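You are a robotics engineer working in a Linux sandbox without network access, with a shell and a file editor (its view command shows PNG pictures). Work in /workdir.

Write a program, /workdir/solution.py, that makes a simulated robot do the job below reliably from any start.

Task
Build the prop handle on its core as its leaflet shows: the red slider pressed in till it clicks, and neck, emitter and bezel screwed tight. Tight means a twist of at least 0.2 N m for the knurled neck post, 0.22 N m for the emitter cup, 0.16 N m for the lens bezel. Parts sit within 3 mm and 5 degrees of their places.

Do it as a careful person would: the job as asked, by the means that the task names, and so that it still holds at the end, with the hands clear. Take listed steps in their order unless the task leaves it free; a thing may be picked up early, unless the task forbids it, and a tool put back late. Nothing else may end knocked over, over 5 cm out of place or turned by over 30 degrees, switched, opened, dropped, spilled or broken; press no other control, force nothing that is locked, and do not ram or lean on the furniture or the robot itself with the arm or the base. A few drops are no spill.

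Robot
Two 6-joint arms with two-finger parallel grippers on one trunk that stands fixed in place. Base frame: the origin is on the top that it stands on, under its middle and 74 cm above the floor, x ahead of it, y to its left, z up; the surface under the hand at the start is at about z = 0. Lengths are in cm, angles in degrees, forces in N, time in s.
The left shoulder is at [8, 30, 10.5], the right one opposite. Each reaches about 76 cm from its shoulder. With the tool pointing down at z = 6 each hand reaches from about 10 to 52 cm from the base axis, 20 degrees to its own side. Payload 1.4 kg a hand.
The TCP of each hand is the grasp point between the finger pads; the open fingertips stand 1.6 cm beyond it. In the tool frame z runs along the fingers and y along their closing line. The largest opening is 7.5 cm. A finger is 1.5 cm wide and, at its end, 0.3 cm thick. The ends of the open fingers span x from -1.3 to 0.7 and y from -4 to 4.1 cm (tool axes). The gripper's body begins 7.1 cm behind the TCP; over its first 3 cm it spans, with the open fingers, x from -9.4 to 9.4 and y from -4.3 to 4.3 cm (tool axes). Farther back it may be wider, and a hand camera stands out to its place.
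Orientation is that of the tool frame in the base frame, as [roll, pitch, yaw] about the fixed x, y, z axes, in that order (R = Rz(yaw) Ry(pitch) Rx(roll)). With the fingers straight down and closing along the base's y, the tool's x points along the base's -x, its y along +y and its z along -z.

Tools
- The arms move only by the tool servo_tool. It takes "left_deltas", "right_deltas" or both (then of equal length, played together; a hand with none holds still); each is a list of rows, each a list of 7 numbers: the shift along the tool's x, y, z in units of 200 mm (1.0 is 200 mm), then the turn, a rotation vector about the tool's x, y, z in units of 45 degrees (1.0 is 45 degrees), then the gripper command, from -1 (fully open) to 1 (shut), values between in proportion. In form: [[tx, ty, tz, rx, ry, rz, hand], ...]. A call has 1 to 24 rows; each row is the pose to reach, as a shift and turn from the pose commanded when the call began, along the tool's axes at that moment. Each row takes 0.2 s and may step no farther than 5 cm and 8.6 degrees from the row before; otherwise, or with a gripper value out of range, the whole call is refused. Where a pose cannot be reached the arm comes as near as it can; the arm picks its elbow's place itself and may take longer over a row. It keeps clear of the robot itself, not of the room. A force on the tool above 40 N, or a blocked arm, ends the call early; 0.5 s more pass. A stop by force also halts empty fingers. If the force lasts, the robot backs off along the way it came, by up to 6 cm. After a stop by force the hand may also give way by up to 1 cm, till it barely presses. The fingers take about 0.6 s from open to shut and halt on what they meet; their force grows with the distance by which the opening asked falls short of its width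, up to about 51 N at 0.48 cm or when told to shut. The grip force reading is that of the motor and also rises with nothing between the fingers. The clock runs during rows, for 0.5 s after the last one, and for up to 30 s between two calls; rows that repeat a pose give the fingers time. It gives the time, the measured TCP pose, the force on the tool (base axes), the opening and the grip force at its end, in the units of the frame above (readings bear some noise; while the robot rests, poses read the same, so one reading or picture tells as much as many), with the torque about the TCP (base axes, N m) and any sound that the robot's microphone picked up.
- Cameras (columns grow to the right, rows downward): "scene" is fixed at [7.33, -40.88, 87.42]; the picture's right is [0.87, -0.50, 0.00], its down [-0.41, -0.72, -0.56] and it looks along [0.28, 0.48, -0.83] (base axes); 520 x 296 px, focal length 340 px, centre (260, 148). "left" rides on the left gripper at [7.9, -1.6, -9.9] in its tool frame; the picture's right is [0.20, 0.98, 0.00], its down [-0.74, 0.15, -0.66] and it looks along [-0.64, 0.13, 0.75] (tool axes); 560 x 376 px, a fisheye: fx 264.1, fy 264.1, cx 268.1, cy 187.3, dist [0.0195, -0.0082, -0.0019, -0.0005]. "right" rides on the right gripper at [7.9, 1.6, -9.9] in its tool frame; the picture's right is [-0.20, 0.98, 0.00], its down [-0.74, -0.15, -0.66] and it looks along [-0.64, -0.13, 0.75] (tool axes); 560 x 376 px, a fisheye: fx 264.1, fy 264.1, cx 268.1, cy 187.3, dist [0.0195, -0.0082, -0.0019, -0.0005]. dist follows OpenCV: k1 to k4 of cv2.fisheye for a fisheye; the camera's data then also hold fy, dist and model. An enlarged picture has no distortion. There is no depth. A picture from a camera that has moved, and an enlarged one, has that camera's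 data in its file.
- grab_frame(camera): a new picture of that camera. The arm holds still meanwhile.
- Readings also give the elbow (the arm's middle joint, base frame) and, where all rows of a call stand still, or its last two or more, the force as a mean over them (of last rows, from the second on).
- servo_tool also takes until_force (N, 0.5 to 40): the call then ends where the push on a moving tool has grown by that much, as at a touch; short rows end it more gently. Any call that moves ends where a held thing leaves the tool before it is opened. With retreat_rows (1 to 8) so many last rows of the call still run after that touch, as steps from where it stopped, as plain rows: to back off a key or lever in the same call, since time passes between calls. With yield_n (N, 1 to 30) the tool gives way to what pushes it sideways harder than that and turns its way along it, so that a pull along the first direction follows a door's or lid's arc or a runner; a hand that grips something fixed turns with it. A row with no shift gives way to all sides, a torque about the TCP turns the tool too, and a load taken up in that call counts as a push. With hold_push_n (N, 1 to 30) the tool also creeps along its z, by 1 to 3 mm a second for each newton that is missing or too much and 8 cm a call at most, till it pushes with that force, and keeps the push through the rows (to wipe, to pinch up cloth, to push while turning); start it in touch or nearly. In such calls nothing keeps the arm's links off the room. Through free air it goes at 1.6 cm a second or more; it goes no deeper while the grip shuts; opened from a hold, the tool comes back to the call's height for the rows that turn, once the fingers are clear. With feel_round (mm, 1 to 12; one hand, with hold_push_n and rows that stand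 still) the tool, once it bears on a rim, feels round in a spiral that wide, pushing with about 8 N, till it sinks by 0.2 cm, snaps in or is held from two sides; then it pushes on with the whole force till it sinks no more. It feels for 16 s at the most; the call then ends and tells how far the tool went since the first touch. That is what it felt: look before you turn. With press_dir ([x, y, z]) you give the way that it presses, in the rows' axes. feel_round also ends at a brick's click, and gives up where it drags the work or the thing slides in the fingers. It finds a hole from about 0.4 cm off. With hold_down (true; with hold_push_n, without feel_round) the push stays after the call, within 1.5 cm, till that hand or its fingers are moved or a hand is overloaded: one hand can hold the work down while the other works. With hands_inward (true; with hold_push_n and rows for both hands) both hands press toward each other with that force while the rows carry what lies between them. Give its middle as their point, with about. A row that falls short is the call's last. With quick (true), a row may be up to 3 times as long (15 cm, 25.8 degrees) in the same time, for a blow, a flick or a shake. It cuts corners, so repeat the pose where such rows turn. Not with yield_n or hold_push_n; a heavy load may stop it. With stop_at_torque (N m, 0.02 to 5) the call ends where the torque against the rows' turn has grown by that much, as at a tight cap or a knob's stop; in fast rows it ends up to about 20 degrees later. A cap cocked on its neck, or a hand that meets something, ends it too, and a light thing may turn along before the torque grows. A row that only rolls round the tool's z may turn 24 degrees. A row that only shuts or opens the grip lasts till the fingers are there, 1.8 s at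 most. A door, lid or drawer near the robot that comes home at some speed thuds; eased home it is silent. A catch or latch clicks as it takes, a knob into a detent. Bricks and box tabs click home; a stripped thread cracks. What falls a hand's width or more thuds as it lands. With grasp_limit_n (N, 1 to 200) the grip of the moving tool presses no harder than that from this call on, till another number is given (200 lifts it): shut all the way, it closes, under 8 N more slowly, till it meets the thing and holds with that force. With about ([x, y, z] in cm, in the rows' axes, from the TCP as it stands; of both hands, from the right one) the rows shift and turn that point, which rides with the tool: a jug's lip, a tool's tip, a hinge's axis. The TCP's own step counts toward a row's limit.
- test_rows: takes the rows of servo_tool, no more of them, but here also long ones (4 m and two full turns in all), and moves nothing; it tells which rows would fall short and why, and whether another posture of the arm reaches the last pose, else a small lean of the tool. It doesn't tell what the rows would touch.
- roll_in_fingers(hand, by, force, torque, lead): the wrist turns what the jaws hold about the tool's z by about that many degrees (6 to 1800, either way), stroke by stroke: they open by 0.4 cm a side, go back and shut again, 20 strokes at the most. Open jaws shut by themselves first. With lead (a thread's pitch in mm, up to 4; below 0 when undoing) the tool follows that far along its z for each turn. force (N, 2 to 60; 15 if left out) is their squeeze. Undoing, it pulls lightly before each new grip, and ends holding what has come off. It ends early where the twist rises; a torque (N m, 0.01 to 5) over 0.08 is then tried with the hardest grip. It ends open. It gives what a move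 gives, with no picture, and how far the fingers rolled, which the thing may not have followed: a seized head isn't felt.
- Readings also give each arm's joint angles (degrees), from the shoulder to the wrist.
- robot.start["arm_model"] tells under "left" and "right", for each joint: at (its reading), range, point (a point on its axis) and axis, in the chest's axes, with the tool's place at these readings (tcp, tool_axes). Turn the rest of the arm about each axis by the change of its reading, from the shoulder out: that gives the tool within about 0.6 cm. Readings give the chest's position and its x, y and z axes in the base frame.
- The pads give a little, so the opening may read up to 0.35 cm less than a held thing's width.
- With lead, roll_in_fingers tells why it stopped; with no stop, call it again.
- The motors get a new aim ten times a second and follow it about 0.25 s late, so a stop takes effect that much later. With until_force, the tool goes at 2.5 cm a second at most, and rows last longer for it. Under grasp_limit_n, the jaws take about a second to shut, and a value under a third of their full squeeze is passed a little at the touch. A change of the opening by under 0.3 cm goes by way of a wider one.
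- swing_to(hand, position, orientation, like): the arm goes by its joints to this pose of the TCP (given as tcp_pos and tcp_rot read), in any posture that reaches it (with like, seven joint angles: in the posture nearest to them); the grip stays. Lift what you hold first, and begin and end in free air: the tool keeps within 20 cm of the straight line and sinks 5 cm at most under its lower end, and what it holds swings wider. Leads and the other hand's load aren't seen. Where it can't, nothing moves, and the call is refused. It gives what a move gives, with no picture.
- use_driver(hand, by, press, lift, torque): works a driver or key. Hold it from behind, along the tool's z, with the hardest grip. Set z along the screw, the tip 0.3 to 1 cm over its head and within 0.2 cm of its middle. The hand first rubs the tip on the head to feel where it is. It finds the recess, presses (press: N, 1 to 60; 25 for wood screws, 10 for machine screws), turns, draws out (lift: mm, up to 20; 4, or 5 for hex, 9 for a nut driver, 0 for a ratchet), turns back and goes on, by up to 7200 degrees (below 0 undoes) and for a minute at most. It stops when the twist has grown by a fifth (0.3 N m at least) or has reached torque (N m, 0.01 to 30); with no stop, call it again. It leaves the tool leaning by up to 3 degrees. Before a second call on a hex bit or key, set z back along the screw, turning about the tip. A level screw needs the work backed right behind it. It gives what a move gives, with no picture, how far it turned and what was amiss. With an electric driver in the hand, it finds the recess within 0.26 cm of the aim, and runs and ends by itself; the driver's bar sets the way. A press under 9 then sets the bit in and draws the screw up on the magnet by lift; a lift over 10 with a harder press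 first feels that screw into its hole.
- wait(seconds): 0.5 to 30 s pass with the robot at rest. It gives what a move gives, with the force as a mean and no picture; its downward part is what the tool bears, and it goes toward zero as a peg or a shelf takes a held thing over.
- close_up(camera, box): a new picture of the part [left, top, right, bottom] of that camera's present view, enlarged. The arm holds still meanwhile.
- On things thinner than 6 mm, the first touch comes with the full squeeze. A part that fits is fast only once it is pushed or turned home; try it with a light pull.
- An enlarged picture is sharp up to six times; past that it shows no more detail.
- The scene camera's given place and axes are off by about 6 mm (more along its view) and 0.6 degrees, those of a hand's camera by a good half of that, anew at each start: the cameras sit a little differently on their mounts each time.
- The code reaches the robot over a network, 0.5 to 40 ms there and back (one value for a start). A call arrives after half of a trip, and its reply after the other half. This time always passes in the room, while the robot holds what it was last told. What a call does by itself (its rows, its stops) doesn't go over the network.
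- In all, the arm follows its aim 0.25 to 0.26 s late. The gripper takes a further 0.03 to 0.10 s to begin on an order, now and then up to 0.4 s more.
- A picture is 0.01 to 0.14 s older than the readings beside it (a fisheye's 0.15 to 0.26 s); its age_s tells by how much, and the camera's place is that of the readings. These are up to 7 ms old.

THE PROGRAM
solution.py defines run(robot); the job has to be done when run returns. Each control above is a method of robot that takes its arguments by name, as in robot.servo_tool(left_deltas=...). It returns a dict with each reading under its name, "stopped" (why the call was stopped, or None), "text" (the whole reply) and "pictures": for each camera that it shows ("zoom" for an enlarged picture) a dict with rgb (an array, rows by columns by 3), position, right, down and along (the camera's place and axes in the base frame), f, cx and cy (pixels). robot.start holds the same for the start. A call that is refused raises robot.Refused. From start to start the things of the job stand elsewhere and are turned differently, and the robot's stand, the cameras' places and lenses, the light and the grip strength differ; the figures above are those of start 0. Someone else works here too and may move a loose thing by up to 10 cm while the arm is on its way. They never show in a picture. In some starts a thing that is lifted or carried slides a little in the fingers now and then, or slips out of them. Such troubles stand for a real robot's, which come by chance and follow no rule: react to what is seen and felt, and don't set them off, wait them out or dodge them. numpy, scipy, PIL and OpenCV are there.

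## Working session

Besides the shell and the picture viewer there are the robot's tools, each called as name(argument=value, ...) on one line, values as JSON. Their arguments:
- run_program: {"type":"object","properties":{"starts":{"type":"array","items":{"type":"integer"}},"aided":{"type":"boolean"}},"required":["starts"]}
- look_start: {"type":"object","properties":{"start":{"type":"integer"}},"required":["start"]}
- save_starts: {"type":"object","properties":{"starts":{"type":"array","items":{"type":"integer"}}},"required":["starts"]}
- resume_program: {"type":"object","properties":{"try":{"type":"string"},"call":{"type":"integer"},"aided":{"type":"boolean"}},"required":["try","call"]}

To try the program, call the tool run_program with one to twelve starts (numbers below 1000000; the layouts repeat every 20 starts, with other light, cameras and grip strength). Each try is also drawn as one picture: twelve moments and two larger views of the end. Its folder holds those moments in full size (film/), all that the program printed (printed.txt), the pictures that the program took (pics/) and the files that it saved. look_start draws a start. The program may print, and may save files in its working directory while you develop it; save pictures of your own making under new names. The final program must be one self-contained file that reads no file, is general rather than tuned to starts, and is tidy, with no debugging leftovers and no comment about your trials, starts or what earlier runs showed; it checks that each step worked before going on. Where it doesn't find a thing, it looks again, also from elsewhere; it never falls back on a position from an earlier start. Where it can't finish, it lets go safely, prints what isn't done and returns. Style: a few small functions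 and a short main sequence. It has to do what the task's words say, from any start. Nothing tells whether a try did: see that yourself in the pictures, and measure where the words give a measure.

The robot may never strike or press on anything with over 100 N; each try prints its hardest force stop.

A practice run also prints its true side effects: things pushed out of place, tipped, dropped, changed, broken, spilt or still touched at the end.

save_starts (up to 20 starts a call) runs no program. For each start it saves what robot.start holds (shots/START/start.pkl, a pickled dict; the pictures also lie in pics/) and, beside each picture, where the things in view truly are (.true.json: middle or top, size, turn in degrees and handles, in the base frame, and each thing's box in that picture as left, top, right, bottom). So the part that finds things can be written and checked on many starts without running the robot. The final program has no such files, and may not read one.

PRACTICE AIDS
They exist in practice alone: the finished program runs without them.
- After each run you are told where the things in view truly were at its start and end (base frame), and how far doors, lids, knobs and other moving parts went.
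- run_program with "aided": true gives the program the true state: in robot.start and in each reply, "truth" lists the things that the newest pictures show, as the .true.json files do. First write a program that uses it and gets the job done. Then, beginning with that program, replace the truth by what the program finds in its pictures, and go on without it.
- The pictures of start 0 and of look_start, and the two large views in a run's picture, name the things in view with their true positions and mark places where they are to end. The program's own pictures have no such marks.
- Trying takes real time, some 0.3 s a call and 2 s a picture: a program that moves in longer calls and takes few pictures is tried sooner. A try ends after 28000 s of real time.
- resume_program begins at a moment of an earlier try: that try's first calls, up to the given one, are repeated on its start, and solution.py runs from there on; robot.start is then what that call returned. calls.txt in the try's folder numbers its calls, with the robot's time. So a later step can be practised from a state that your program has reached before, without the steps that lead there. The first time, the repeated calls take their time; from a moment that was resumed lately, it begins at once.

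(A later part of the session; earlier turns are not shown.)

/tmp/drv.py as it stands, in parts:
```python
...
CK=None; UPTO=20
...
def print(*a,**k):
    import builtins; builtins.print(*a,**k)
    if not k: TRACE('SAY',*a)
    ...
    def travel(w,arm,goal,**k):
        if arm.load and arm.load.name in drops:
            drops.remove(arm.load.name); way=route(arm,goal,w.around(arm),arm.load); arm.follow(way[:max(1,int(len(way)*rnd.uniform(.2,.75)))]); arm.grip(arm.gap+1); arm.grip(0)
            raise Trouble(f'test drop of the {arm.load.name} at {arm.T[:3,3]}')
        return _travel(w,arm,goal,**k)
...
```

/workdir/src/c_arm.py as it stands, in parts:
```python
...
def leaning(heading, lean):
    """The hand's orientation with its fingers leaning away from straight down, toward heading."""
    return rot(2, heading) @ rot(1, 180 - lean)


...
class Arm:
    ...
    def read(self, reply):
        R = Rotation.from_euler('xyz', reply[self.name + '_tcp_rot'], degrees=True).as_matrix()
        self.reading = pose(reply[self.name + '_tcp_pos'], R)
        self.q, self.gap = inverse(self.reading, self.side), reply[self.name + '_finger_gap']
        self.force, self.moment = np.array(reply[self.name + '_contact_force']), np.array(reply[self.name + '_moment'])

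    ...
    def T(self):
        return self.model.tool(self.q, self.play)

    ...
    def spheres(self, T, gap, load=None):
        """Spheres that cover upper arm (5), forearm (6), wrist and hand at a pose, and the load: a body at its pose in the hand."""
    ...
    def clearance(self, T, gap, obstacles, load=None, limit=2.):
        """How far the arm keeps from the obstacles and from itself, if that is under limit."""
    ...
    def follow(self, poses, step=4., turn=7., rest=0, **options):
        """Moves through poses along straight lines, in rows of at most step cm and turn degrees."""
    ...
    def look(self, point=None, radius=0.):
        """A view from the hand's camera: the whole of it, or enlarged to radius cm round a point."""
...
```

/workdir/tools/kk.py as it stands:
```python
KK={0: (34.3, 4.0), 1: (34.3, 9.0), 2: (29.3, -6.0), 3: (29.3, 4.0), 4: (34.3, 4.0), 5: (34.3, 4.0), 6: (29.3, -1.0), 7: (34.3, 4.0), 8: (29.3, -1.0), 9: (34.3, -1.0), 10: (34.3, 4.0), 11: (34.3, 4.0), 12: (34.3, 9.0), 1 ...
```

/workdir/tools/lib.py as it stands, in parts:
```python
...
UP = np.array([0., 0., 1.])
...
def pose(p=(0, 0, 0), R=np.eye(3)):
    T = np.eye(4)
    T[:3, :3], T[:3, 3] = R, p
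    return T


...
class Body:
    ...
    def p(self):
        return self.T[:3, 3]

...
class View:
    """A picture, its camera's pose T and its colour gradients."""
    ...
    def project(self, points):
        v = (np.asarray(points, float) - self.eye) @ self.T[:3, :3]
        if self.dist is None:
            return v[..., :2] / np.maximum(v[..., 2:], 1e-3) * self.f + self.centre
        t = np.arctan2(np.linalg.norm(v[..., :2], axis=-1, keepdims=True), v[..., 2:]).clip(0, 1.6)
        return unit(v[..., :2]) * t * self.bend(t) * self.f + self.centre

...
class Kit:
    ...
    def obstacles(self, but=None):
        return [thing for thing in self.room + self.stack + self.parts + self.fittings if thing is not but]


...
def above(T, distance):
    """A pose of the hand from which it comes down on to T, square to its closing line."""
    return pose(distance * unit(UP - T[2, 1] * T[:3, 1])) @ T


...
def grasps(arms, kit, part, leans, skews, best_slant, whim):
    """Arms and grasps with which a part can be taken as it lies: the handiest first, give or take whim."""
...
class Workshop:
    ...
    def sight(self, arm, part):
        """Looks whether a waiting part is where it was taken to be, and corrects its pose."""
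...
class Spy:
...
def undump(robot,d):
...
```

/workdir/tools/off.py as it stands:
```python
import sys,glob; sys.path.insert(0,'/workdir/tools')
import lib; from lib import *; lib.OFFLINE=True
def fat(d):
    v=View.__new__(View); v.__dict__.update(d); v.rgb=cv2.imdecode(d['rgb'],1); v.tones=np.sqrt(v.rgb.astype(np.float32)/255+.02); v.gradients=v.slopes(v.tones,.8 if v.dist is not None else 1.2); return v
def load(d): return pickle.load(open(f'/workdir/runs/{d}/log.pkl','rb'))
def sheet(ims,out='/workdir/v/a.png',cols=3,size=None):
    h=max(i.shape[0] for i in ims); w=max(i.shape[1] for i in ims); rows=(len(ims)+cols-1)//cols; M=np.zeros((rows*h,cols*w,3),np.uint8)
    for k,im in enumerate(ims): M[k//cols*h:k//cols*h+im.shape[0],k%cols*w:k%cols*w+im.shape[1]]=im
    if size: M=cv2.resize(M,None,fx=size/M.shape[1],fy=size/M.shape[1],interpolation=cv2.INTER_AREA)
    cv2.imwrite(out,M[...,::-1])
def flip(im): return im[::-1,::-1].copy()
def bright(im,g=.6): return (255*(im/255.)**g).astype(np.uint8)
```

```bash
cd /workdir && cat src/b_vision.py; cat tools/dbg.py tools/mk.py tools/build.sh exp/e10.py exp/e21.py exp/e20.py; cat /tmp/tr.py; cat /tmp/sub.py
```

```text
# ---------------------------------------------------------------- fitting shapes to pictures

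class View:
    """A picture, its camera's pose T and its colour gradients."""

    def __init__(self, picture, T=None):
        axes = np.array([picture[k] for k in ('right', 'down', 'along')]).T
        self.T = pose(picture['position'], Rotation.from_matrix(axes).as_matrix()) if T is None else T
        self.rgb, self.f, self.dist = picture['rgb'], picture['f'], picture.get('dist')
        self.centre, self.size = np.array([picture['cx'], picture['cy']]) - .5, np.array(self.rgb.shape[1::-1])
        self.tones = np.sqrt(self.rgb.astype(np.float32) / 255 + .02)
        self.gradients = self.slopes(self.tones, .8 if self.dist is not None else 1.2)

    @staticmethod
    def slopes(tones, blur):
        smooth = cv2.GaussianBlur(tones, (0, 0), blur)
        return cv2.Sobel(smooth, cv2.CV_32F, 1, 0) / 8, cv2.Sobel(smooth, cv2.CV_32F, 0, 1) / 8

    def shrunk(self, times):
        view = copy.copy(self)
        view.tones = cv2.resize(self.tones, None, fx=1 / times, fy=1 / times, interpolation=cv2.INTER_AREA)
        view.f, view.centre, view.size = self.f / times, (self.centre + .5) / times - .5, np.array(view.tones.shape[1::-1])
        view.gradients = self.slopes(view.tones, .8)
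        return view

    @property
    def eye(self):
        return self.T[:3, 3]

    def bend(self, t):
        return 1 + sum(k * t ** (2 * i + 2) for i, k in enumerate(self.dist))

    def project(self, points):
        v = (np.asarray(points, float) - self.eye) @ self.T[:3, :3]
        if self.dist is None:
            return v[..., :2] / np.maximum(v[..., 2:], 1e-3) * self.f + self.centre
        t = np.arctan2(np.linalg.norm(v[..., :2], axis=-1, keepdims=True), v[..., 2:]).clip(0, 1.6)
        return unit(v[..., :2]) * t * self.bend(t) * self.f + self.centre

    def ray(self, pixels):
        d = (np.asarray(pixels, float) - self.centre) / self.f
        if self.dist is None:
            return unit(np.concatenate([d, np.ones_like(d[..., :1])], -1)) @ self.T[:3, :3].T
        t = r = np.linalg.norm(d, axis=-1, keepdims=True)
        for _ in range(6):
            t = r / self.bend(t)
        return np.concatenate([unit(d) * np.sin(t), np.cos(t)], -1) @ self.T[:3, :3].T

    def shows(self, points, margin=4):
        u = self.project(points)
        inside = ((u > margin) & (u < self.size - margin)).all(-1)
        return inside if self.dist is None else inside & (np.linalg.norm(u - self.centre, axis=-1) < 1.05 * self.f)


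def sample(image, pixels):
    grid = pixels.reshape(-1, pixels.shape[-2], 2).astype(np.float32)
    return cv2.remap(image, grid[..., 0], grid[..., 1], cv2.INTER_LINEAR).reshape(*pixels.shape[:-1], -1)


def unhidden(view, points, bodies):
    keep = view.shows(points)
    for body in bodies:
        local = inv(body.T)
        for shape in body.shapes:
            keep[keep] = ~shape.hides(apply(local, points[keep]), apply(local, view.eye))
    return keep


def outline(view, bodies, blockers=(), spacing=3):
    """The bodies' visible edges: points, pixels, normals in the picture, and the index of the body."""
    rows = [np.zeros((0, 7))]
    for i, body in enumerate(bodies):
        eye = apply(inv(body.T), view.eye)
        pixel = np.linalg.norm(eye - [0, 0, np.clip(eye[2], 0, body.height)]) / view.f
        for shape in body.shapes:
            points, tangents = shape.edges(eye, spacing * pixel, 5 * pixel)
            rows.append(np.c_[apply(body.T, points), tangents @ body.T[:3, :3].T, np.full(len(points), i)])
    rows = np.concatenate(rows)
    rows = rows[unhidden(view, rows[:, :3], [*bodies, *blockers])]
    pixels = view.project(rows[:, :3])
    along = unit(view.project(rows[:, :3] + .01 * rows[:, 3:6]) - pixels)
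    return rows[:, :3], pixels, along[:, ::-1] * [-1, 1], rows[:, 6].astype(int)


def nearest_edges(view, pixels, normals, reach):
    """How far along each normal the picture has an edge, and how clear it is (0 to 1)."""
    steps = np.arange(-reach - .5, reach + .51, .5)
    gx, gy = (sample(g, pixels[:, None] + normals[:, None] * steps[:, None]) for g in view.gradients)
    nx, ny = normals[:, None, :1], normals[:, None, 1:]
    across, along = np.linalg.norm(gx * nx + gy * ny, axis=-1), np.linalg.norm(gx * ny - gy * nx, axis=-1)
    middle = across[:, 1:-1]
    peak = (middle >= across[:, :-2]) & (middle > across[:, 2:]) & (middle > 1.5 * along[:, 1:-1])
    i, j = np.arange(len(pixels)), (peak * middle / (middle + .015) * np.exp(-(steps[1:-1] / reach) ** 2)).argmax(1)
    a, b, c = across[i, j], across[i, j + 1], across[i, j + 2]
    return steps[j + 1] + peak[i, j] * .25 * (a - c) / np.minimum(a - 2 * b + c, -1e-9), peak[i, j] * b * b / (b * b + .01 ** 2)


class Matcher:
    """Slides outlines over the edges of a view that is shrunk so many times, by up to span of its pixels."""

    def __init__(self, view, shrink, span):
        gx, gy = view.shrunk(shrink).gradients
        xx, yy, xy = (gx * gx).sum(2), (gy * gy).sum(2), (gx * gy).sum(2)
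        field = cv2.GaussianBlur(np.dstack([xx - yy, 2 * xy]) / (xx + yy + .012 ** 2)[..., None], (0, 0), 1.)
        field = np.pad(field.transpose(2, 0, 1), ((0, 0), (span, span + 1), (span, span + 1)))
        self.shrink, self.windows = shrink, sliding_window_view(field, (2, 2 * span + 1, 2 * span + 1))[0]

    def match(self, pixels, normals):
        """How well the edges agree with an outline, at each shift."""
        x, y = np.round((pixels + .5) / self.shrink - .5).astype(int).T
        weights = np.c_[normals[:, 0] ** 2 - normals[:, 1] ** 2, 2 * normals[:, 0] * normals[:, 1]].astype(np.float32)
        return np.tensordot(weights, self.windows[y, x]) / (len(x) + 8)


class Fit:
    """The twist x about origin, of prior covariance C, that lays some bodies on their edges in some views.

    It gives the motion, what the edges tell about x (information), and the share found (score) of all edge points (count).
    """

    def __init__(self, views, bodies, origin, C, blockers=(), guesses=3):
        self.views, self.bodies, self.origin, self.C, self.blockers = views, bodies, origin, C, blockers
        self.stiffness = np.linalg.inv(C)
        starts, reach = self.search(guesses)
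        trials = [self.refine(x, (reach, reach * .7, reach * .5), 6) for x in starts]
        best = max(trials, key=lambda trial: trial[2] - .002 * trial[0] @ self.stiffness @ trial[0])
        self.x, self.information, self.score, self.count = self.refine(best[0], (max(3, reach / 2), 3, 2.5), 3)
        self.motion = twist(self.x, origin)

    def moved(self, x):
        return [body.at(twist(x, self.origin) @ body.T) for body in self.bodies]

    def shift_maps(self, view, root):
        """For each body in a view: its middle, the picture's shrink, and how well it matches at each shift."""
        points, pixels, normals, index = outline(view, self.bodies, self.blockers)
        if len(points) < 12:
            return []
        strays = [view.project(apply(twist(x, self.origin), points)) - pixels for x in root.T]
        stray = 3 * np.sqrt(np.square(strays).sum(0)).max(1).mean()
        shrink = int(np.clip(np.ceil(max(stray / 45, view.f / np.linalg.norm(points - view.eye, axis=1).mean() / 25)), 1, 5))
        matcher = Matcher(view, shrink, int(np.clip(stray / shrink, 4, 60)))
        owns = [np.flatnonzero(index == i)[::shrink] for i in np.flatnonzero(np.bincount(index) > 8)]
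        return [(view, points[own].mean(0), shrink, matcher.match(pixels[own], normals[own]).clip(0) ** 2) for own in owns]

    def search(self, guesses):
        """A random search over the prior that narrows step by step; gives some distinct good twists."""
        root, random = np.linalg.cholesky(self.C), np.random.default_rng(0)
        maps = [m for view in self.views for m in self.shift_maps(view, root)]
        if not maps:
            return [np.zeros(6)], 4
        z = random.normal(size=(8000, 6)) * 1.3
        widest = max(len(m[3]) for m in maps) / 90
        for k, slack in enumerate((7, 5, 3, 2, 1, 1, 0)):
            slack, x, shifts = int(slack * widest + .5), z @ root.T, []
            turns, score = rotv(x[:, 3:]), -.004 * (z ** 2).sum(1) * np.sqrt(len(maps))
            for view, middle, shrink, match in maps:
                shifts.append((view.project(turns @ (middle - self.origin) + self.origin + x[:, :3]) - view.project(middle)) / shrink)
                match = cv2.GaussianBlur(cv2.dilate(match, np.ones((2 * slack + 1,) * 2)), (0, 0), .3 + slack / 2)
                score += sample(match, shifts[-1][None] + len(match) // 2)[0, :, 0]
            order = np.argsort(-score)[:200]
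            x, shifts = x[order], np.concatenate(shifts, 1)[order]
            z = np.r_[z[order], np.repeat(z[order], 15, 0) + random.normal(size=(3000, 6)) * .4 * .72 ** k]
        chosen = []
        for i in range(len(x)):
            if len(chosen) < guesses and all(np.abs(shifts[i] - shifts[j]).max() > 3 for j in chosen):
                chosen.append(i)
        return x[chosen], 2 + 2 * max(m[2] for m in maps)

    def refine(self, x, reaches, spacing):
        """Robust least squares on the distances to the nearest edges."""
        for reach in reaches:
            rows = [np.zeros((0, 8))]
            for view in self.views:
                points, pixels, normals, _ = outline(view, self.moved(x), self.blockers, spacing)
                if len(points):
                    g = np.stack([((view.project(points + 1e-3 * e) - pixels) * normals).sum(1) for e in np.eye(3)], 1) / 1e-3
                    lever = np.cross(points - self.origin - x[:3], g)
                    rows.append(np.column_stack([g, lever, *nearest_edges(view, pixels, normals, max(reach, 2))]))
            rows = np.concatenate(rows)
            J, offset, clear, step = rows[:, :6], rows[:, 6], rows[:, 7], np.zeros(6)
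            for _ in range(5):
                weight = clear / (1 + ((offset - J @ step) / (max(reach, 2) / 3)) ** 2) ** 2 * spacing / 12
                information = J.T @ (J * weight[:, None])
                step = np.linalg.solve(information + self.stiffness, J.T @ (weight * offset) - self.stiffness @ x)
            x = x + step
        return x, information, (clear * (np.abs(offset - J @ step) < 1.2)).sum() / (len(J) + 5), len(J)

    def update(self, x, C, J, noise):
        """A Kalman step on a state x of covariance C, of which this fit has seen J times the error."""
        own = np.linalg.inv(self.information + 1e-3 * self.stiffness)
        gain = C @ J.T @ np.linalg.inv(J @ C @ J.T + noise + own)
        return x + gain @ (self.x + own @ self.stiffness @ self.x), C - gain @ J @ C



# ======== development hooks
import pickle, time, os
np.set_printoptions(precision=2,suppress=True,linewidth=200)
LOG=[]; NFIT=[0]; TAG=['']; NCALL=[0]
def draw(view,bodies,blockers=(),col=(255,0,255),im=None,scale=1):
    if im is None: im=cv2.resize(view.rgb,None,fx=scale,fy=scale,interpolation=cv2.INTER_CUBIC)
    for u in outline(view,bodies,blockers,5/scale)[1]: cv2.circle(im,tuple(np.round(((u+.5)*scale-.5)*16).astype(int)),10,col,-1,shift=4)
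    return im
def slim(v):
    w=copy.copy(v); w.rgb=cv2.imencode('.png',v.rgb)[1]; w.tones=w.gradients=None; return w.__dict__
def bslim(bs): return [(b.name,b.T.copy()) for b in bs if hasattr(b,'name')]
_init=Fit.__init__
def _fit(self,views,bodies,origin,C,blockers=(),*a,**k):
    t=time.process_time(); _init(self,views,bodies,origin,C,blockers,*a,**k)
    if OFFLINE: return
    os.makedirs('fits',exist_ok=True); n=NFIT[0]; NFIT[0]+=1
    ims=[draw(v,self.moved(self.x),blockers) for v in views]; h=max(i.shape[0] for i in ims)
    im=np.hstack([np.pad(i if i.shape[0]==296 else i[::-1,::-1],((0,h-i.shape[0]),(0,0),(0,0))) for i in ims])[...,::-1].copy()
    name=bodies[0].name if len(bodies)==1 else f'{len(bodies)} bodies'
    cv2.putText(im,f'{n} c{NCALL[0]} {TAG[0]} {name} s={self.score:.2f}',(3,14),0,.5,(0,255,255),1); cv2.imwrite(f'fits/{n:03d}.jpg',im)
    pickle.dump(dict(views=[slim(v) for v in views],bodies=bslim(bodies),origin=origin,C=C,blockers=bslim(blockers),x=self.x,score=self.score),open(f'fits/{n:03d}.pkl','wb'))
    TRACE(f'fit {n} {name} s={self.score:.2f} x={self.x[:3]} {np.degrees(self.x[3:])} cpu {time.process_time()-t:.1f}')
Fit.__init__=_fit
OFFLINE=False
def TRACE(*a):
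    with open('trace.txt','a') as f: print(f'[{NCALL[0]}]',*a,file=f)
def say(*a): print(*a); TRACE(*a)
class Spy:
    def __init__(s,robot): s.robot=robot; s.start=robot.start; s.Refused=robot.Refused; s.last=robot.start; s.truth={}
    def __getattr__(s,k):
        f=getattr(s.robot,k)
        def g(**kw):
            NCALL[0]+=1; r=f(**kw)
            if r.get('truth'): s.truth=r['truth']
            if 'time' in r and 'left_tcp_pos' in r:
                s.last=r; n='left' if 'left_deltas' in kw or kw.get('hand')=='left' else 'right'
                extra=[l for l in r['text'].split('\n') if not l.startswith(('left_','right_','time','chest')) and 'joints allow' not in l]
                TRACE(k,n[0],len(kw.get(n+'_deltas',())),{a:b for a,b in kw.items() if 'deltas' not in a} or '','t',r['time'],'p',r[n+'_tcp_pos'],'F',r[n+'_contact_force'],'M',r[n+'_moment'],'gap',r[n+'_finger_gap'],r[n+'_finger_force'],'|',r['stopped'] or '',' '.join(extra)[:400])
            return r
        return g
def save(): pickle.dump(LOG,open('log.pkl','wb'))
import base64,zlib
def truth(robot,name,near):
    ts=robot.truth; ts=ts['things'] if isinstance(ts,dict) and 'things' in ts else ts
    ts=[t for t in ts if name.split()[0] in t['name'] and not (name=='lens' and 'bezel' in t['name'])]
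    if ts: t=min(ts,key=lambda t:np.linalg.norm(np.array(t['centre'])-near)); return (t['centre'],t['yaw'],t['tilt'])
def wrap(cls,name,after=None,before=None):
    f=getattr(cls,name)
    def g(self,*a,**k):
        b=before(self,*a,**k) if before else None
        t=time.process_time(); r=f(self,*a,**k)
        if after: after(self,r,b,time.process_time()-t,*a,**k)
        return r
    setattr(cls,name,g)
def _meas(w,r,b,dt,arm,point,doubt):
    P=arm.T@arm.load.T; x=twist_between(b,P); tr=truth(w.robot,arm.load.name,point)
    TRACE('MEASURE',arm.load.name,'seen',r,'change',x[:3],np.degrees(x[3:]),'at',P[:3,3]-w.kit.stack[0].p,'tilt',round(angle(P[:3,2],UP),1),tr or '')
wrap(Workshop,'measure',_meas,lambda w,arm,*a:arm.T@arm.load.T)
wrap(Workshop,'plan',lambda w,r,b,dt,part,*a:TRACE('NOPLAN',part.name,part.p,round(dt,1)) if r is None else TRACE('CHOOSE',part.name,r[0].name,'heading',round(heading_of(part.T@r[1])),'lean',round(180-angle(r[1][:3,2],UP)),'cpu',round(dt,1)))
wrap(Workshop,'travel',lambda w,r,b,dt,arm,goal,**k:TRACE('TRAVEL',arm.name,goal[:3,3],round(heading_of(goal)),'cpu',round(dt,1)))
wrap(Workshop,'lead_down',lambda w,r,b,dt,arm,seat,*a:TRACE('DOWN',arm.load.name,(arm.T@arm.load.T)[:3,3]-seat[:3,3],a))
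wrap(Workshop,'check_seat',lambda w,r,b,dt,arm,**k:TRACE('SEAT',w.kit.stack[-1].name,round(heading_of(w.kit.stack[-1].T),1),truth(w.robot,w.kit.stack[-1].name,w.kit.stack[-1].p) or ''))
wrap(Workshop,'set_down',lambda w,r,b,dt,arm:TRACE('SETDOWN',arm.T[:3,3],'cpu',round(dt,1)))
wrap(Workshop,'pick',None,lambda w,arm,part,g:TRACE('PICK',part.name,arm.name,part.middle,'tilt',round(part.tilt),'heading',round(heading_of(part.T@g)),'slant',round(angle((part.T@g)[:3,2],-UP)),'lean',round(180-angle(g[:3,2],UP))))
def things(w,eye,point,keys,r=7):
    eye.look(point,r); ts=w.robot.truth; ts=ts['things'] if isinstance(ts,dict) and 'things' in ts else ts
    TRACE('TRUTH',[(t['name'],t['centre'],t['yaw'],t['tilt']) for t in ts if any(k in t['name'] for k in keys)])
_rec=recognise
def recognise(view,name,spot,kit,blockers,guess=None):
    global OFFLINE
    was,OFFLINE=OFFLINE,True; t=time.process_time(); p=_rec(view,name,spot,kit,blockers,guess); OFFLINE=was
    if not was:
        os.makedirs('rec',exist_ok=True); pickle.dump(dict(view=slim(view),name=name,spot=spot,K=kit.board.p[:2],parts=bslim([q for q in kit.parts if q is not guess]),guess=guess and guess.T,blockers=bslim(blockers),stack=bslim(kit.stack)),open(f'rec/{NCALL[0]:04d}.pkl','wb'))
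        cv2.imwrite(f'rec/{NCALL[0]:04d}.jpg',draw(view,[p] if p else [body('peg',spot-2*UP)],blockers)[::-1,::-1,::-1])
        TRACE('RECOGNISE',name,spot,p and (p.middle,round(angle(p.T[:3,2],UP))),'cpu',round(time.process_time()-t,1))
    return p
wrap(Arm,'servo',lambda a,r,b,dt,commands,**k:LOG.append(dict(n=NCALL[0],side=a.side,cmd=inverse(commands[-1],a.side),q=a.q,F=a.force,M=a.moment,stopped=r['stopped'],opt=k,T=a.T,gap=a.gap)))
def dump(w,extra=None):
    B=lambda bs:[(b.name,b.T,b.loose) for b in bs]
    d=dict(K=w.kit.board.p[:2],parts=B(w.kit.parts),stack=B(w.kit.stack),n=NCALL[0],extra=extra,worker=w.arms.index(w.worker),arms=[])
    for a in w.arms:
        e={k:v for k,v in a.__dict__.items() if k not in('robot','fisheye','model','load')}
        e['fish']={k:v for k,v in a.fisheye.__dict__.items() if k not in('rgb','tones','gradients')}; e['model']=a.model.__dict__; d['arms'].append(e)
    os.makedirs('ck',exist_ok=True); pickle.dump(d,open(f'ck/{NCALL[0]:04d}_{extra}.pkl','wb'))
def undump(robot,d):
    def B(l):
        out=[Body(n,SHAPES[n],T) for n,T,_ in l]
        for b,x in zip(out,l): b.loose=x[2]
        return out
    arms=[]
    for e in d['arms']:
        a=Arm.__new__(Arm); a.__dict__.update(e); a.robot=robot; a.fisheye=View.__new__(View); a.fisheye.__dict__.update(e['fish'])
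        a.model=Calibration.__new__(Calibration); a.model.__dict__.update(e['model']); a.load=None; arms.append(a)
    global Arm_
    init=Arm.__init__; it=iter(arms); Arm.__init__=lambda s,*a:s.__dict__.update(next(it).__dict__); w=Workshop(robot); Arm.__init__=init
    w.kit=Kit(d['K']); w.kit.parts,w.kit.stack=B(d['parts']),B(d['stack']); NCALL[0]=d['n']; w.worker=w.arms[d['worker']]
    return w
#!/usr/bin/env python3
# usage: mk.py [ck=RUN:part] [python config...]
import sys,glob,base64,zlib,subprocess
cfg=[]
for a in sys.argv[1:]:
    if a.startswith('ck='):
        r,p=a[3:].split(':'); f=sorted(glob.glob(f'/workdir/runs/{r}/ck/*{p}*'))[0]; print(f)
        cfg.append('CK=%r'%base64.b64encode(zlib.compress(open(f,'rb').read())).decode())
    else: cfg.append(a)
open('/tmp/drv.py','w').write(open('/workdir/exp/e10.py').read().replace('#CONFIG','\n'.join(cfg)))
subprocess.run(['/workdir/tools/build.sh','/tmp/drv.py'])
#!/bin/bash
# usage: build.sh [experiment.py]
cd /workdir; cat src/*.py tools/dbg.py > tools/lib.py; cat tools/lib.py $1 > solution.py; python3 -m py_compile solution.py

import re
START=int((re.findall(r'start(\d+)',os.getcwd()) or [-1])[-1])
DROPS={}
CK=None; UPTO=20
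#CONFIG
_run=run
def print(*a,**k):
    import builtins; builtins.print(*a,**k)
    if not k: TRACE('SAY',*a)
say=print
def run(robot):
    robot=Spy(robot); TRACE('cwd',os.getcwd(),START); drops=list(DROPS.get(START,())); rnd=np.random.default_rng(abs(START))
    wrap(Workshop,'tighten',lambda w,r,b,dt,a,*k:TRACE('TIGHT',r,k[-1]))
    def before(w,name,z): TAG[0]=name; TRACE('MOUNT',name,robot.last['time'],'cpu',round(time.process_time()),'wall',round(time.time()-T0)); dump(w,name.split()[0])
    def after(w,r,b,dt,name,z):
        if robot.truth and name in SCREWED: things(w,w.other(w.worker),w.kit.stack[0].p+(z-6)*UP,('belt','housing',name),14)
    T0=time.time(); wrap(Workshop,'mount',after,before)
    _travel=Workshop.travel
    def travel(w,arm,goal,**k):
        if arm.load and arm.load.name in drops:
            drops.remove(arm.load.name); way=route(arm,goal,w.around(arm),arm.load); arm.follow(way[:max(1,int(len(way)*rnd.uniform(.2,.75)))]); arm.grip(arm.gap+1); arm.grip(0)
            raise Trouble(f'test drop of the {arm.load.name} at {arm.T[:3,3]}')
        return _travel(w,arm,goal,**k)
    Workshop.travel=travel
    try:
        if CK:
            w=undump(robot,pickle.loads(zlib.decompress(base64.b64decode(CK))))
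            for step in LEAFLET[len(w.kit.stack)-1:UPTO]: w.mount(*step)
            for arm in w.arms: w.park(arm)
        elif UPTO<20:
            w=Workshop(robot); w.survey()
            for step in LEAFLET[:UPTO]: w.mount(*step)
        else: _run(robot)
    except Exception:
        import traceback; say(traceback.format_exc()[-600:])
    robot.grab_frame(camera='scene'); TRACE('END',robot.last['time'],'cpu',round(time.process_time()),'wall',round(time.time()-T0))
def print(*a,**k):
    import builtins; builtins.print(*a,**k)
    if not k: TRACE('SAY',*a)
def run(robot):
    robot=Spy(robot); w=Workshop(robot); w.survey(); dump(w,'survey')
    for name in ('bezel','lamp'):
        w.seat,w.entry=w.kit.stack[0].T@pose(25.2*UP),3.; w.lifted=False
        for w.mishaps in range(4):
            try:
                if w.mishaps: w.empty_hand(); w.search(apply(w.worker.T,PAD*UP))
                arm,seats=w.bring(name); print('brought',name,arm.name); w.set_down(arm); break
            except Trouble as t: print('Mishap',t)
        w.search(apply(w.worker.T,PAD*UP))
def run(robot):
    w=Workshop(robot); out=[]; rng=np.random.default_rng(0); arm,right=w.arms
    for a in w.arms: a.model.x[:]=0
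    right.follow([pose((24,-42,17),leaning(-35,30))])
    arm.follow([pose((26,5,17),leaning(-50,35))]); arm.opening=5
    def test(Ts):
        steps=[twist_between(np.eye(4),inv(arm.commanded)@T) for T in Ts]
        rows=[[*map(float,x[:3]/20),*map(float,np.degrees(x[3:])/45),-.4] for x in steps]
        try: return robot.test_rows(left_deltas=rows)['text']
        except robot.Refused as e: return 'REF '+str(e)
    while len(out)<700:
        p=rng.uniform([6,-32,2],[18,14,12]); G=pose(p,leaning(bearing(arm,p)+rng.uniform(-80,80),rng.uniform(-10,62)))
        if arm.room(G)<3 or arm.room(pose((6,0,0))@G)<3: continue
        s=arm.spheres(G,5.2); c=[o.clearance(s[4:],9.) for o in w.kit.room[3:]]
        if not -2<min(c)<3.5 or Spheres(s[:4]).clearance(s[11:],5.)<0: continue
        out.append((G,test([pose((6,0,0))@G,G]),c))
    pickle.dump(out,open('out.pkl','wb'))
import sys; sys.path.insert(0,'/workdir/tools'); sys.argv=sys.argv[:1]
from plan2 import *
import re,collections
o=pickle.load(open('/workdir/runs/037_start6/out.pkl','rb'))
print(collections.Counter(re.sub(r'[-\d.]+','#',t)[:110] for _,t,_ in o).most_common(8))
w=setup((28.8,-1),'bezel'); arm=w.arms[0]; arm.model.x[:]=0
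D=[(G,'every row' in t,c) for G,t,c in o if 'every row' in t or "row 2 (row 2: the arm would meet" in t]
c=np.array([[x[2][0],x[2][2]] for x in D]); ok=np.array([x[1] for x in D]); print(len(D),ok.mean())
for lo in np.arange(-2,3.5,.5):
    m=(c[:,0]>=lo)&(c[:,0]<lo+.5)&(c[:,1]>3); m2=(c[:,1]>=lo)&(c[:,1]<lo+.5)&(c[:,0]>4); print(lo,'trunk',m.sum(),ok[m].mean().round(2) if m.any() else '', 'shoulder',m2.sum(),ok[m2].mean().round(2) if m2.any() else '')
trunk=w.kit.room[3]
rows=[]
for (G,k,cc) in D:
    s=arm.spheres(G,5.2); d=trunk.shapes[0].distance(s[:,:3])-s[:,3]; i=4+d[4:].argmin()
    rows.append((k,cc[0],cc[2],i,s[i]))
for k,c0,c2,i,s in sorted([r for r in rows if not r[0] and r[2]>2],key=lambda r:-r[1])[:25]: print(k,round(c0,1),round(c2,1),i,s)
pickle.dump([(arm.spheres(G,5.2),k,cc,G) for G,k,cc in D],open('/tmp/D.pkl','wb'))
def sub(f,a,b,n=1):
    f='/workdir/'+f; s=open(f).read(); assert a in s,(f,a); s=s.replace(a,b,n); open(f,'w').write(s)
```

```bash
cd /workdir && sed -n '/^\[54\]/,$p' runs/036_start46/trace.txt | grep -v ' fit ' | cut -c1-260 | head -90; cat runs/036_start46/printed.txt; sed -n 50,58p runs/036_start46/calls.txt
```

```text
[54] RECOGNISE bezel [ 13.84 -33.53   0.1 ] (array([ 14.88, -31.66,   2.15]), 26) cpu 5.3
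[54] NOPLAN bezel [ 15.48 -31.66   0.94] 0.2
[54] PICK bezel right [ 14.88 -31.66   2.15] tilt 26 heading -17 slant 40 lean 65
[55] servo_tool r 13  t 154.0 p [15.01, -31.92, 7.52] F [0.5, -0.1, 0.0] M [-0.03, 0.01, -0.02] gap 5.91 0.0 |  
[55] TRAVEL right [ 15.12 -32.49   7.44] -17 cpu 0.1
[57] RECOGNISE bezel [ 14.88 -31.66   2.15] (array([ 14.89, -31.64,   2.07]), 26) cpu 6.7
[58] servo_tool r 3  t 162.2 p [15.0, -31.35, 4.79] F [0.7, 0.1, -0.8] M [0.05, 0.02, 0.0] gap 5.91 0.1 |  
[59] servo_tool r 4 {'until_force': 8} t 163.8 p [15.01, -31.23, 4.11] F [0.7, 0.3, 0.6] M [-0.04, 0.0, 0.01] gap 5.91 0.0 | stopped in row 4 (right hand): the force on the tool changed by as much as was asked; the commanded pose now lies on the row's line, as
[60] servo_tool r 1  t 164.5 p [15.18, -31.7, 7.47] F [-0.3, 0.2, 0.0] M [-0.05, -0.04, 0.0] gap 5.91 0.1 |  
[60] SAY Mishap the fingers met something at the bezel
[60] NOPLAN bezel [ 15.48 -31.64   0.85] 0.2
[60] PICK bezel right [ 14.89 -31.64   2.07] tilt 26 heading -14 slant 40 lean 65
[61] servo_tool r 4  t 167.9 p [15.13, -31.79, 7.51] F [-0.9, 1.1, -0.4] M [0.0, 0.03, -0.03] gap 5.91 0.0 |  
[61] TRAVEL right [ 15.2  -32.36   7.37] -14 cpu 0.0
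[63] RECOGNISE bezel [ 14.89 -31.64   2.07] (array([ 14.85, -31.61,   2.09]), 26) cpu 6.4
[64] servo_tool r 3  t 175.9 p [15.14, -31.47, 4.9] F [0.0, -0.2, 0.6] M [-0.03, 0.01, -0.01] gap 5.91 0.0 |  
[65] servo_tool r 4 {'until_force': 8} t 177.4 p [14.99, -31.34, 4.12] F [1.1, 0.0, 0.8] M [-0.02, 0.0, 0.0] gap 5.91 0.0 | stopped in row 4 (right hand): the force on the tool changed by as much as was asked; the commanded pose now lies on the row's line, as 
[66] servo_tool r 1  t 178.2 p [15.02, -31.57, 7.38] F [0.7, 0.2, -1.0] M [-0.03, -0.01, -0.03] gap 5.91 0.1 |  
[66] SAY Mishap the fingers met something at the bezel
[66] NOPLAN bezel [ 15.44 -31.61   0.88] 0.2
[66] PICK bezel right [ 14.85 -31.61   2.09] tilt 26 heading -14 slant 40 lean 65
[67] servo_tool r 4  t 181.4 p [15.05, -31.64, 7.55] F [-0.5, 0.8, 0.8] M [0.0, -0.01, 0.02] gap 5.91 0.1 |  
[67] TRAVEL right [ 15.15 -32.35   7.4 ] -14 cpu 0.0
[69] RECOGNISE bezel [ 14.85 -31.61   2.09] (array([ 14.87, -31.61,   2.11]), 26) cpu 6.6
[70] servo_tool r 3  t 189.6 p [15.09, -31.39, 4.86] F [-0.4, -1.3, 0.2] M [-0.01, -0.02, 0.02] gap 5.91 0.0 |  
[71] servo_tool r 4 {'until_force': 8} t 191.1 p [15.12, -31.27, 3.99] F [-0.1, -0.1, 0.3] M [0.0, 0.03, 0.03] gap 5.91 0.1 | stopped in row 4 (right hand): the force on the tool changed by as much as was asked; the commanded pose now lies on the row's line, a
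[72] servo_tool r 1  t 192.2 p [15.17, -31.62, 7.42] F [0.5, 0.8, -0.7] M [0.02, 0.0, 0.01] gap 5.91 0.0 |  
[72] SAY Mishap the fingers met something at the bezel
[72] NOPLAN bezel [ 15.46 -31.6    0.9 ] 0.2
[72] PICK bezel right [ 14.87 -31.61   2.11] tilt 26 heading -13 slant 40 lean 65
[73] servo_tool r 4  t 195.5 p [15.07, -31.66, 7.56] F [0.3, -0.3, -0.8] M [0.01, -0.02, -0.02] gap 5.91 0.0 |  
[73] TRAVEL right [ 15.2  -32.28   7.42] -13 cpu 0.0
[75] RECOGNISE bezel [ 14.87 -31.61   2.11] (array([ 14.86, -31.64,   2.12]), 26) cpu 6.3
[76] servo_tool r 3  t 203.4 p [15.01, -31.36, 4.93] F [-0.8, -0.2, -0.6] M [-0.02, -0.01, 0.0] gap 5.91 0.1 |  
[77] servo_tool r 4 {'until_force': 8} t 205.0 p [14.99, -31.3, 3.97] F [0.4, 0.2, 0.5] M [-0.01, 0.0, -0.01] gap 5.91 0.1 | stopped in row 4 (right hand): the force on the tool changed by as much as was asked; the commanded pose now lies on the row's line, as
[78] servo_tool r 1  t 205.7 p [15.16, -31.5, 7.38] F [0.2, -0.4, -1.1] M [-0.02, -0.03, 0.01] gap 5.91 0.0 |  
[78] SAY Mishap the fingers met something at the bezel
[78] CHOOSE lamp left heading -89 lean 45 cpu 0.3
[78] PICK lamp left [ 11.65 -18.62   1.15] tilt 0 heading -89 slant 45 lean 45
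[79] servo_tool l 24  t 213.0 p [14.06, -14.52, 9.53] F [0.0, 1.4, -0.2] M [0.01, -0.04, 0.01] gap 4.28 0.0 |  
[80] servo_tool l 6  t 214.7 p [11.12, -17.73, 7.84] F [-0.4, 1.6, 0.1] M [0.03, 0.02, 0.01] gap 4.28 0.0 |  
[80] TRAVEL left [ 11.64 -17.85   6.78] -89 cpu 1.6
[82] RECOGNISE lamp [ 11.65 -18.62   1.15] (array([ 11.63, -18.62,   1.15]), 0) cpu 5.3
[83] servo_tool l 3  t 221.2 p [10.96, -17.88, 6.79] F [-0.3, 0.5, 0.3] M [-0.02, 0.0, -0.06] gap 4.28 0.1 |  left hand out of reach, approached as far as the arm can: row 1 (row 1: the arm would meet the robot's body; short by 0.4 cm and 0.0 degrees)
[84] servo_tool l 8 {'until_force': 8} t 222.0 p [10.97, -17.87, 6.6] F [-0.6, 2.7, -0.1] M [0.0, -0.01, -0.01] gap 4.28 0.1 |  left hand out of reach, approached as far as the arm can: row 1 (row 1: the arm would meet the robot's body; short by 0.4 cm and 0.0
[85] servo_tool l 1  t 222.8 p [10.9, -17.99, 7.5] F [0.1, 0.5, -0.1] M [-0.01, -0.05, -0.04] gap 4.28 0.2 |  
[85] SAY Mishap the fingers met something at the lamp
[85] CHOOSE lamp left heading -86 lean 45 cpu 0.3
[85] PICK lamp left [ 11.63 -18.62   1.15] tilt 0 heading -86 slant 45 lean 45
[86] servo_tool r 19  t 227.7 p [23.98, -41.48, 16.94] F [-0.8, 0.1, -1.4] M [-0.01, 0.01, 0.02] gap 5.91 0.1 |  
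[86] TRAVEL right [ 24. -42.  17.] -35 cpu 0.3
[87] servo_tool l 4  t 229.1 p [10.94, -17.92, 7.79] F [0.6, -0.3, -2.0] M [-0.02, -0.01, -0.01] gap 4.28 0.2 |  
[87] TRAVEL left [ 11.58 -17.85   6.78] -86 cpu 0.0
[89] RECOGNISE lamp [ 11.63 -18.62   1.15] (array([ 11.59, -18.48,   1.15]), 0) cpu 5.1
[90] servo_tool l 3  t 235.5 p [10.82, -17.82, 6.84] F [-0.6, 0.0, 1.3] M [-0.03, 0.0, 0.0] gap 4.28 0.1 |  left hand out of reach, approached as far as the arm can: row 2 (row 2: the arm would meet the robot's body; short by 1.7 cm and 1.0 degrees)
[91] servo_tool l 8 {'until_force': 8} t 236.3 p [10.81, -17.82, 6.83] F [-0.9, 0.4, 0.4] M [0.03, -0.01, -0.01] gap 4.28 0.1 |  left hand out of reach, approached as far as the arm can: row 1 (row 1: the arm would meet the robot's body; short by 0.4 cm and 0.
[92] servo_tool l 1  t 237.0 p [10.9, -17.83, 7.43] F [-0.2, 0.2, -1.6] M [-0.04, 0.0, -0.01] gap 4.28 0.1 |  
[92] SAY Mishap the fingers met something at the lamp
[92] CHOOSE lamp left heading -85 lean 50 cpu 0.3
[92] PICK lamp left [ 11.59 -18.48   1.15] tilt 0 heading -85 slant 50 lean 50
[93] servo_tool r 1  t 238.1 p [24.12, -41.57, 16.91] F [-0.7, 0.2, -1.3] M [0.04, 0.0, 0.01] gap 5.91 0.0 |  
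[93] TRAVEL right [ 24. -42.  17.] -35 cpu 0.0
[94] servo_tool l 6  t 239.8 p [10.82, -17.65, 7.72] F [0.2, -1.1, -0.7] M [0.01, 0.03, 0.02] gap 4.28 0.1 |  
[94] TRAVEL left [ 11.51 -17.64   6.71] -85 cpu 0.0
[96] RECOGNISE lamp [ 11.59 -18.48   1.15] (array([ 11.62, -18.56,   1.15]), 0) cpu 5.1
[97] servo_tool l 3  t 246.3 p [10.8, -17.66, 6.69] F [-0.2, -0.2, -0.8] M [0.06, 0.0, 0.01] gap 4.28 0.0 |  left hand out of reach, approached as far as the arm can: row 2 (row 2: the arm would meet the robot's body; short by 1.7 cm and 1.0 degrees)
[98] servo_tool l 8 {'until_force': 8} t 247.1 p [10.8, -17.71, 6.53] F [0.1, 0.7, 0.5] M [0.01, 0.02, -0.03] gap 4.28 0.0 |  left hand out of reach, approached as far as the arm can: row 1 (row 1: the arm would meet the robot's body; short by 0.3 cm and 0.0 d
[99] servo_tool l 1  t 247.8 p [10.8, -17.87, 7.45] F [-0.3, 0.2, -1.0] M [-0.03, 0.02, 0.0] gap 4.28 0.0 |  
[99] SAY Mishap the fingers met something at the lamp
[99] CHOOSE lamp left heading -119 lean 45 cpu 0.3
[99] PICK lamp left [ 11.62 -18.56   1.15] tilt 0 heading -119 slant 45 lean 45
[100] servo_tool r 1  t 248.9 p [24.27, -41.57, 17.0] F [-1.1, -0.6, 0.5] M [-0.01, 0.0, 0.01] gap 5.91 0.1 |  
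[100] TRAVEL right [ 24. -42.  17.] -35 cpu 0.0
[101] servo_tool l 16  t 252.7 p [11.4, -17.89, 7.75] F [0.2, 1.1, -0.8] M [-0.05, -0.01, 0.01] gap 4.28 0.0 |  
[101] TRAVEL left [ 12.   -17.88   6.78] -119 cpu 0.1
[103] RECOGNISE lamp [ 11.62 -18.56   1.15] (array([ 11.6 , -18.51,   1.15]), 0) cpu 5.1
[104] servo_tool l 3  t 259.3 p [11.53, -17.73, 4.76] F [0.3, 0.2, 0.1] M [0.03, 0.0, 0.03] gap 4.28 0.0 |  
[105] servo_tool l 4 {'until_force': 8} t 260.6 p [11.45, -17.85, 3.66] F [0.7, -1.7, 1.2] M [0.01, -0.04, 0.03] gap 4.28 0.0 |  
[106] servo_tool l 2  t 261.6 p [11.41, -17.81, 3.47] F [0.1, 0.3, 0.7] M [0.02, -0.03, 0.02] gap 4.28 0.1 |  
[107] servo_tool l 2  t 262.5 p [11.56, -17.88, 3.53] F [-1.0, 0.3, -0.3] M [0.02, 0.0, 0.03] gap 4.28 0.1 |  
[108] servo_tool l 1 {'grasp_limit_n': 200} t 263.4 p [11.52, -17.88, 3.54] F [-0.2, -0.8, 0.4] M [0.01, -0.02, -0.01] gap 2.57 57.1 |  
[109] servo_tool l 4  t 264.8 p [11.39, -17.87, 5.16] F [0.2, 1.0, -1.3] M [-0.03, 0.04, 0.02] gap 2.57 56.7 |  
[110] servo_tool l 2  t 265.7 p [11.54, -17.76, 9.24] F [0.0, 1.6, -1.3] M [0.01, 0.01, -0.04] gap 2.57 57.0 |  
[111] servo_tool l 23  t 271.1 p [27.83, -0.4, 34.05] F [-0.6, 1.8, -2.1] M [-0.03, 0.02, -0.04] gap 2.57 57.5 |  
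[111] TRAVEL left [28.16 -0.81 33.46] -54 cpu 0.2
[112] servo_tool r 24  t 276.6 p [26.11, -16.21, 19.88] F [0.6, 0.3, 1.0] M [-0.03, 0.05, -0.01] gap 7.47 0.1 |  
[113] servo_tool r 13  t 279.8 p [17.43, -7.38, 21.99] F [0.3, -0.9, -0.2] M [-0.01, 0.0, -0.04] gap 7.47 0.1 |  
[113] TRAVEL right [17.34 -7.93 22.2 ] 30 cpu 0.2
[113] SAY brought lamp left
[113] CHOOSE lamp left heading 25 lean 45 cpu 0.1
Mishap the fingers met something at the bezel
Mishap the fingers met something at the bezel
Mishap the fingers met something at the bezel
Mishap the fingers met something at the bezel
Mishap the fingers met something at the lamp
Mishap the fingers met something at the lamp
Mishap the fingers met something at the lamp
brought lamp left
50 132.7 s grab_frame
51 139.3 s servo_tool
52 142.5 s servo_tool
53 142.5 s grab_frame
54 143.5 s close_up
55 154.0 s servo_tool
56 154.0 s grab_frame
57 154.4 s close_up
58 162.2 s servo_tool
```

```bash
cd /workdir && cat tools/plan2.py; cat /tmp/pg.py; ls runs/036_start46 runs/036_start46/film | head -40
```

```text
import sys; sys.path.insert(0,'/workdir/tools')
from off import *
from kk import KK
class R: pass
r=R(); r.start=pickle.load(open('/workdir/shots/0/start.pkl','rb')); lib.TRACE=lambda *a:None
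def setup(K,name):
    w=Workshop(r); w.kit=kit=Kit(np.array(K))
    for n,z in LEAFLET:
        part=next((p for p in kit.parts if p.name==n),None)
        if part: kit.parts.remove(part)
        w.seat,w.entry=kit.seat(n,z)
        if n==name: return w
        kit.stack.append(Body(n,SHAPES[n],w.seat))
def chain(w,part):
    out=[]; kit=w.kit
    for w.mishaps in range(6):
        way=w.plan(part)
        if way: return out+[f'OK {way[0].name[0]} lean {180-angle(way[1][:3,2],UP):.0f} slant {angle((part.T@way[1])[:3,2],-UP):.0f}']
        places=kit.free_places()
        for arm,g in grasps(w.arms,kit,part,range(-180,180,5),[0] if part.name in CLOCKED else [0,-12,12],45 if part.tilt>135 else 0,w.mishaps):
            if any(placings(arm,kit,part.at(inv(g)),places,0)): break
        else: return out+['NO GRASP']
        out.append(f'[h{heading_of(part.T@g):.0f} s{angle((part.T@g)[:3,2],-UP):.0f} k{np.degrees(np.arcsin(g[2,1])):.0f}]'); ways=list(placings(arm,kit,squared(part.at(inv(g)),g),places,w.mishaps,True))
        put=next((p for p in ways[:30] if w.plan(settled(p,kit))),ways[0]); part=settled(put,kit); out.append(f'{arm.name[0]}>{part.middle[:2].round()} t{put.tilt:.0f}')
    return out+['LOOP']
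if __name__=='__main__':
  if sys.argv[1]=='true':
    import json
    for s in range(20):
        d={}
        for f in glob.glob(f'/workdir/shots/{s}/**/*.true.json',recursive=True):
            t=json.load(open(f)); t=t['things'] if isinstance(t,dict) and 'things' in t else t
            for x in t:
                for k,n in (('lamp','lamp'),('green','lens')):
                    if k in x['name']: d[n]=x
        for n,x in d.items():
            w=setup(KK[s],n); c=np.array(x['centre']); c[2]=w.kit.ground(c); t=time.time()
            print(s,n,c,chain(w,resting(n,rot(2,x['yaw'])@rot(1,x['tilt']),c)),round(time.time()-t),flush=True)
  else:
    rng=np.random.default_rng(int(sys.argv[1]))
    for i in range(int(sys.argv[2])):
        K=KK[rng.integers(20)]; n=rng.choice(sys.argv[3].split(',')); w=setup(K,n); tilt=rng.choice(eval(sys.argv[4]))
        if n in TWO_SIDED: tilt=0
        if n=='slider': tilt=90
        while True:
            c=np.array([rng.uniform(11,52),rng.uniform(-46,K[1]+12),0]); c[2]=w.kit.ground(c); p=resting(n,rot(2,rng.uniform(0,360))@rot(1,tilt),c)
            if w.kit.ground(c,2)==w.kit.ground(c,-2) and all(o.clearance(np.array([[*c+3*UP,2.8],[*c+1.5*UP,1.4]]),0)>=0 for o in w.kit.obstacles(w.kit.board)): break
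        t=time.time(); print(K,n,tilt,c.round(),chain(w,p),round(time.time()-t),flush=True)
import sys; sys.path.insert(0,'/workdir/tools'); A=sys.argv[1:]; sys.argv=sys.argv[:1]
from plan2 import *
w=setup((28.8,-1.04),'bezel')
if A[0]=='0':
  for x,y,tilt in product((13.1,13.7,14.3),(-31.5,-29),(19,23,27)):
    t=time.time(); p=resting('bezel',rot(1,-tilt),np.array([x,y,0.]))
    print(x,y,tilt,chain(w,p),round(time.time()-t),flush=True)
else:
  for x in (12.6,):
        for y in range(-24,-46,-4):
            c=np.array([x,y,0.]); c[2]=w.kit.ground(c)
            if not all(o.clearance(np.array([[*c+2.3*UP,2.1]]),0)>=0 for o in w.kit.obstacles(w.kit.board)): continue
            t=time.time(); print(x,y,chain(w,resting('bezel',np.eye(3),c)),round(time.time()-t),flush=True)
runs/036_start46:
calls.txt
ck
film
film.png
fits
pics
printed.txt
rec
solution.py
trace.txt

runs/036_start46/film:
00_0s.png
01_16s.png
02_39s.png
03_53s.png
04_77s.png
05_106s.png
06_133s.png
07_162s.png
08_203s.png
09_228s.png
10_271s.png
11_302s.png
```

```bash
cd /workdir && cat > exp/e22.py <<'EOF'
#CONFIG
def run(robot):
    robot=Spy(robot); w=undump(robot,pickle.loads(zlib.decompress(base64.b64decode(CK))))
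    w.seat,w.entry=w.kit.stack[0].T@pose(25.2*UP),3.
    part=next(p for p in w.kit.parts if p.name=='bezel')
    for arm,grasp in grasps(w.arms,w.kit,part,range(-180,180,5),[0,-12,12],0,0): break
    arm.opening=5.9; w.travel(arm,above(part.T@grasp,4)); w.sight(arm,part); G=part.T@grasp
    arm.follow([above(G,1.2)],step=1.5,rest=1)
    for d in np.arange(1,-.5,-.15):
        arm.follow([above(G,d)],rest=2,free=False); print(round(d,2),(arm.T-G)[:3,3],arm.force,arm.moment,arm.q,[ (o.name,round(o.clearance(arm.spheres(arm.T,arm.gap)[4:],3.),2)) for o in w.kit.obstacles() if o.clearance(arm.spheres(arm.T,arm.gap)[4:],3.)<.6])
    v=View(robot.start['pictures']['zoom']) if 0 else None
    sc=View(robot.grab_frame(camera='scene')['pictures']['scene']); u=sc.project(G[:3,3]+[5,0,0]); robot.close_up(camera='scene',box=[int(u[0]-45),int(min(u[1]-35,225)),int(u[0]+45),int(min(u[1]+35,295))])
    arm.look(); left=w.arms[0]
    w.travel(left,pose((24,-12,8),leaning(-95,45))); left.look(); left.look(G[:3,3]+[6,0,0],9)
EOF
python3 - <<'EOF'
import base64,zlib
ck=base64.b64encode(zlib.compress(open('/workdir/runs/036_start46/ck/0054_survey.pkl','rb').read())).decode()
open('/tmp/drv.py','w').write(open('/workdir/exp/e22.py').read().replace('#CONFIG','CK=%r'%ck))
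EOF
tools/build.sh /tmp/drv.py; ls runs | tail -5
```

```text
034_start82
035_start6
036_start28
036_start46
037_start6
```

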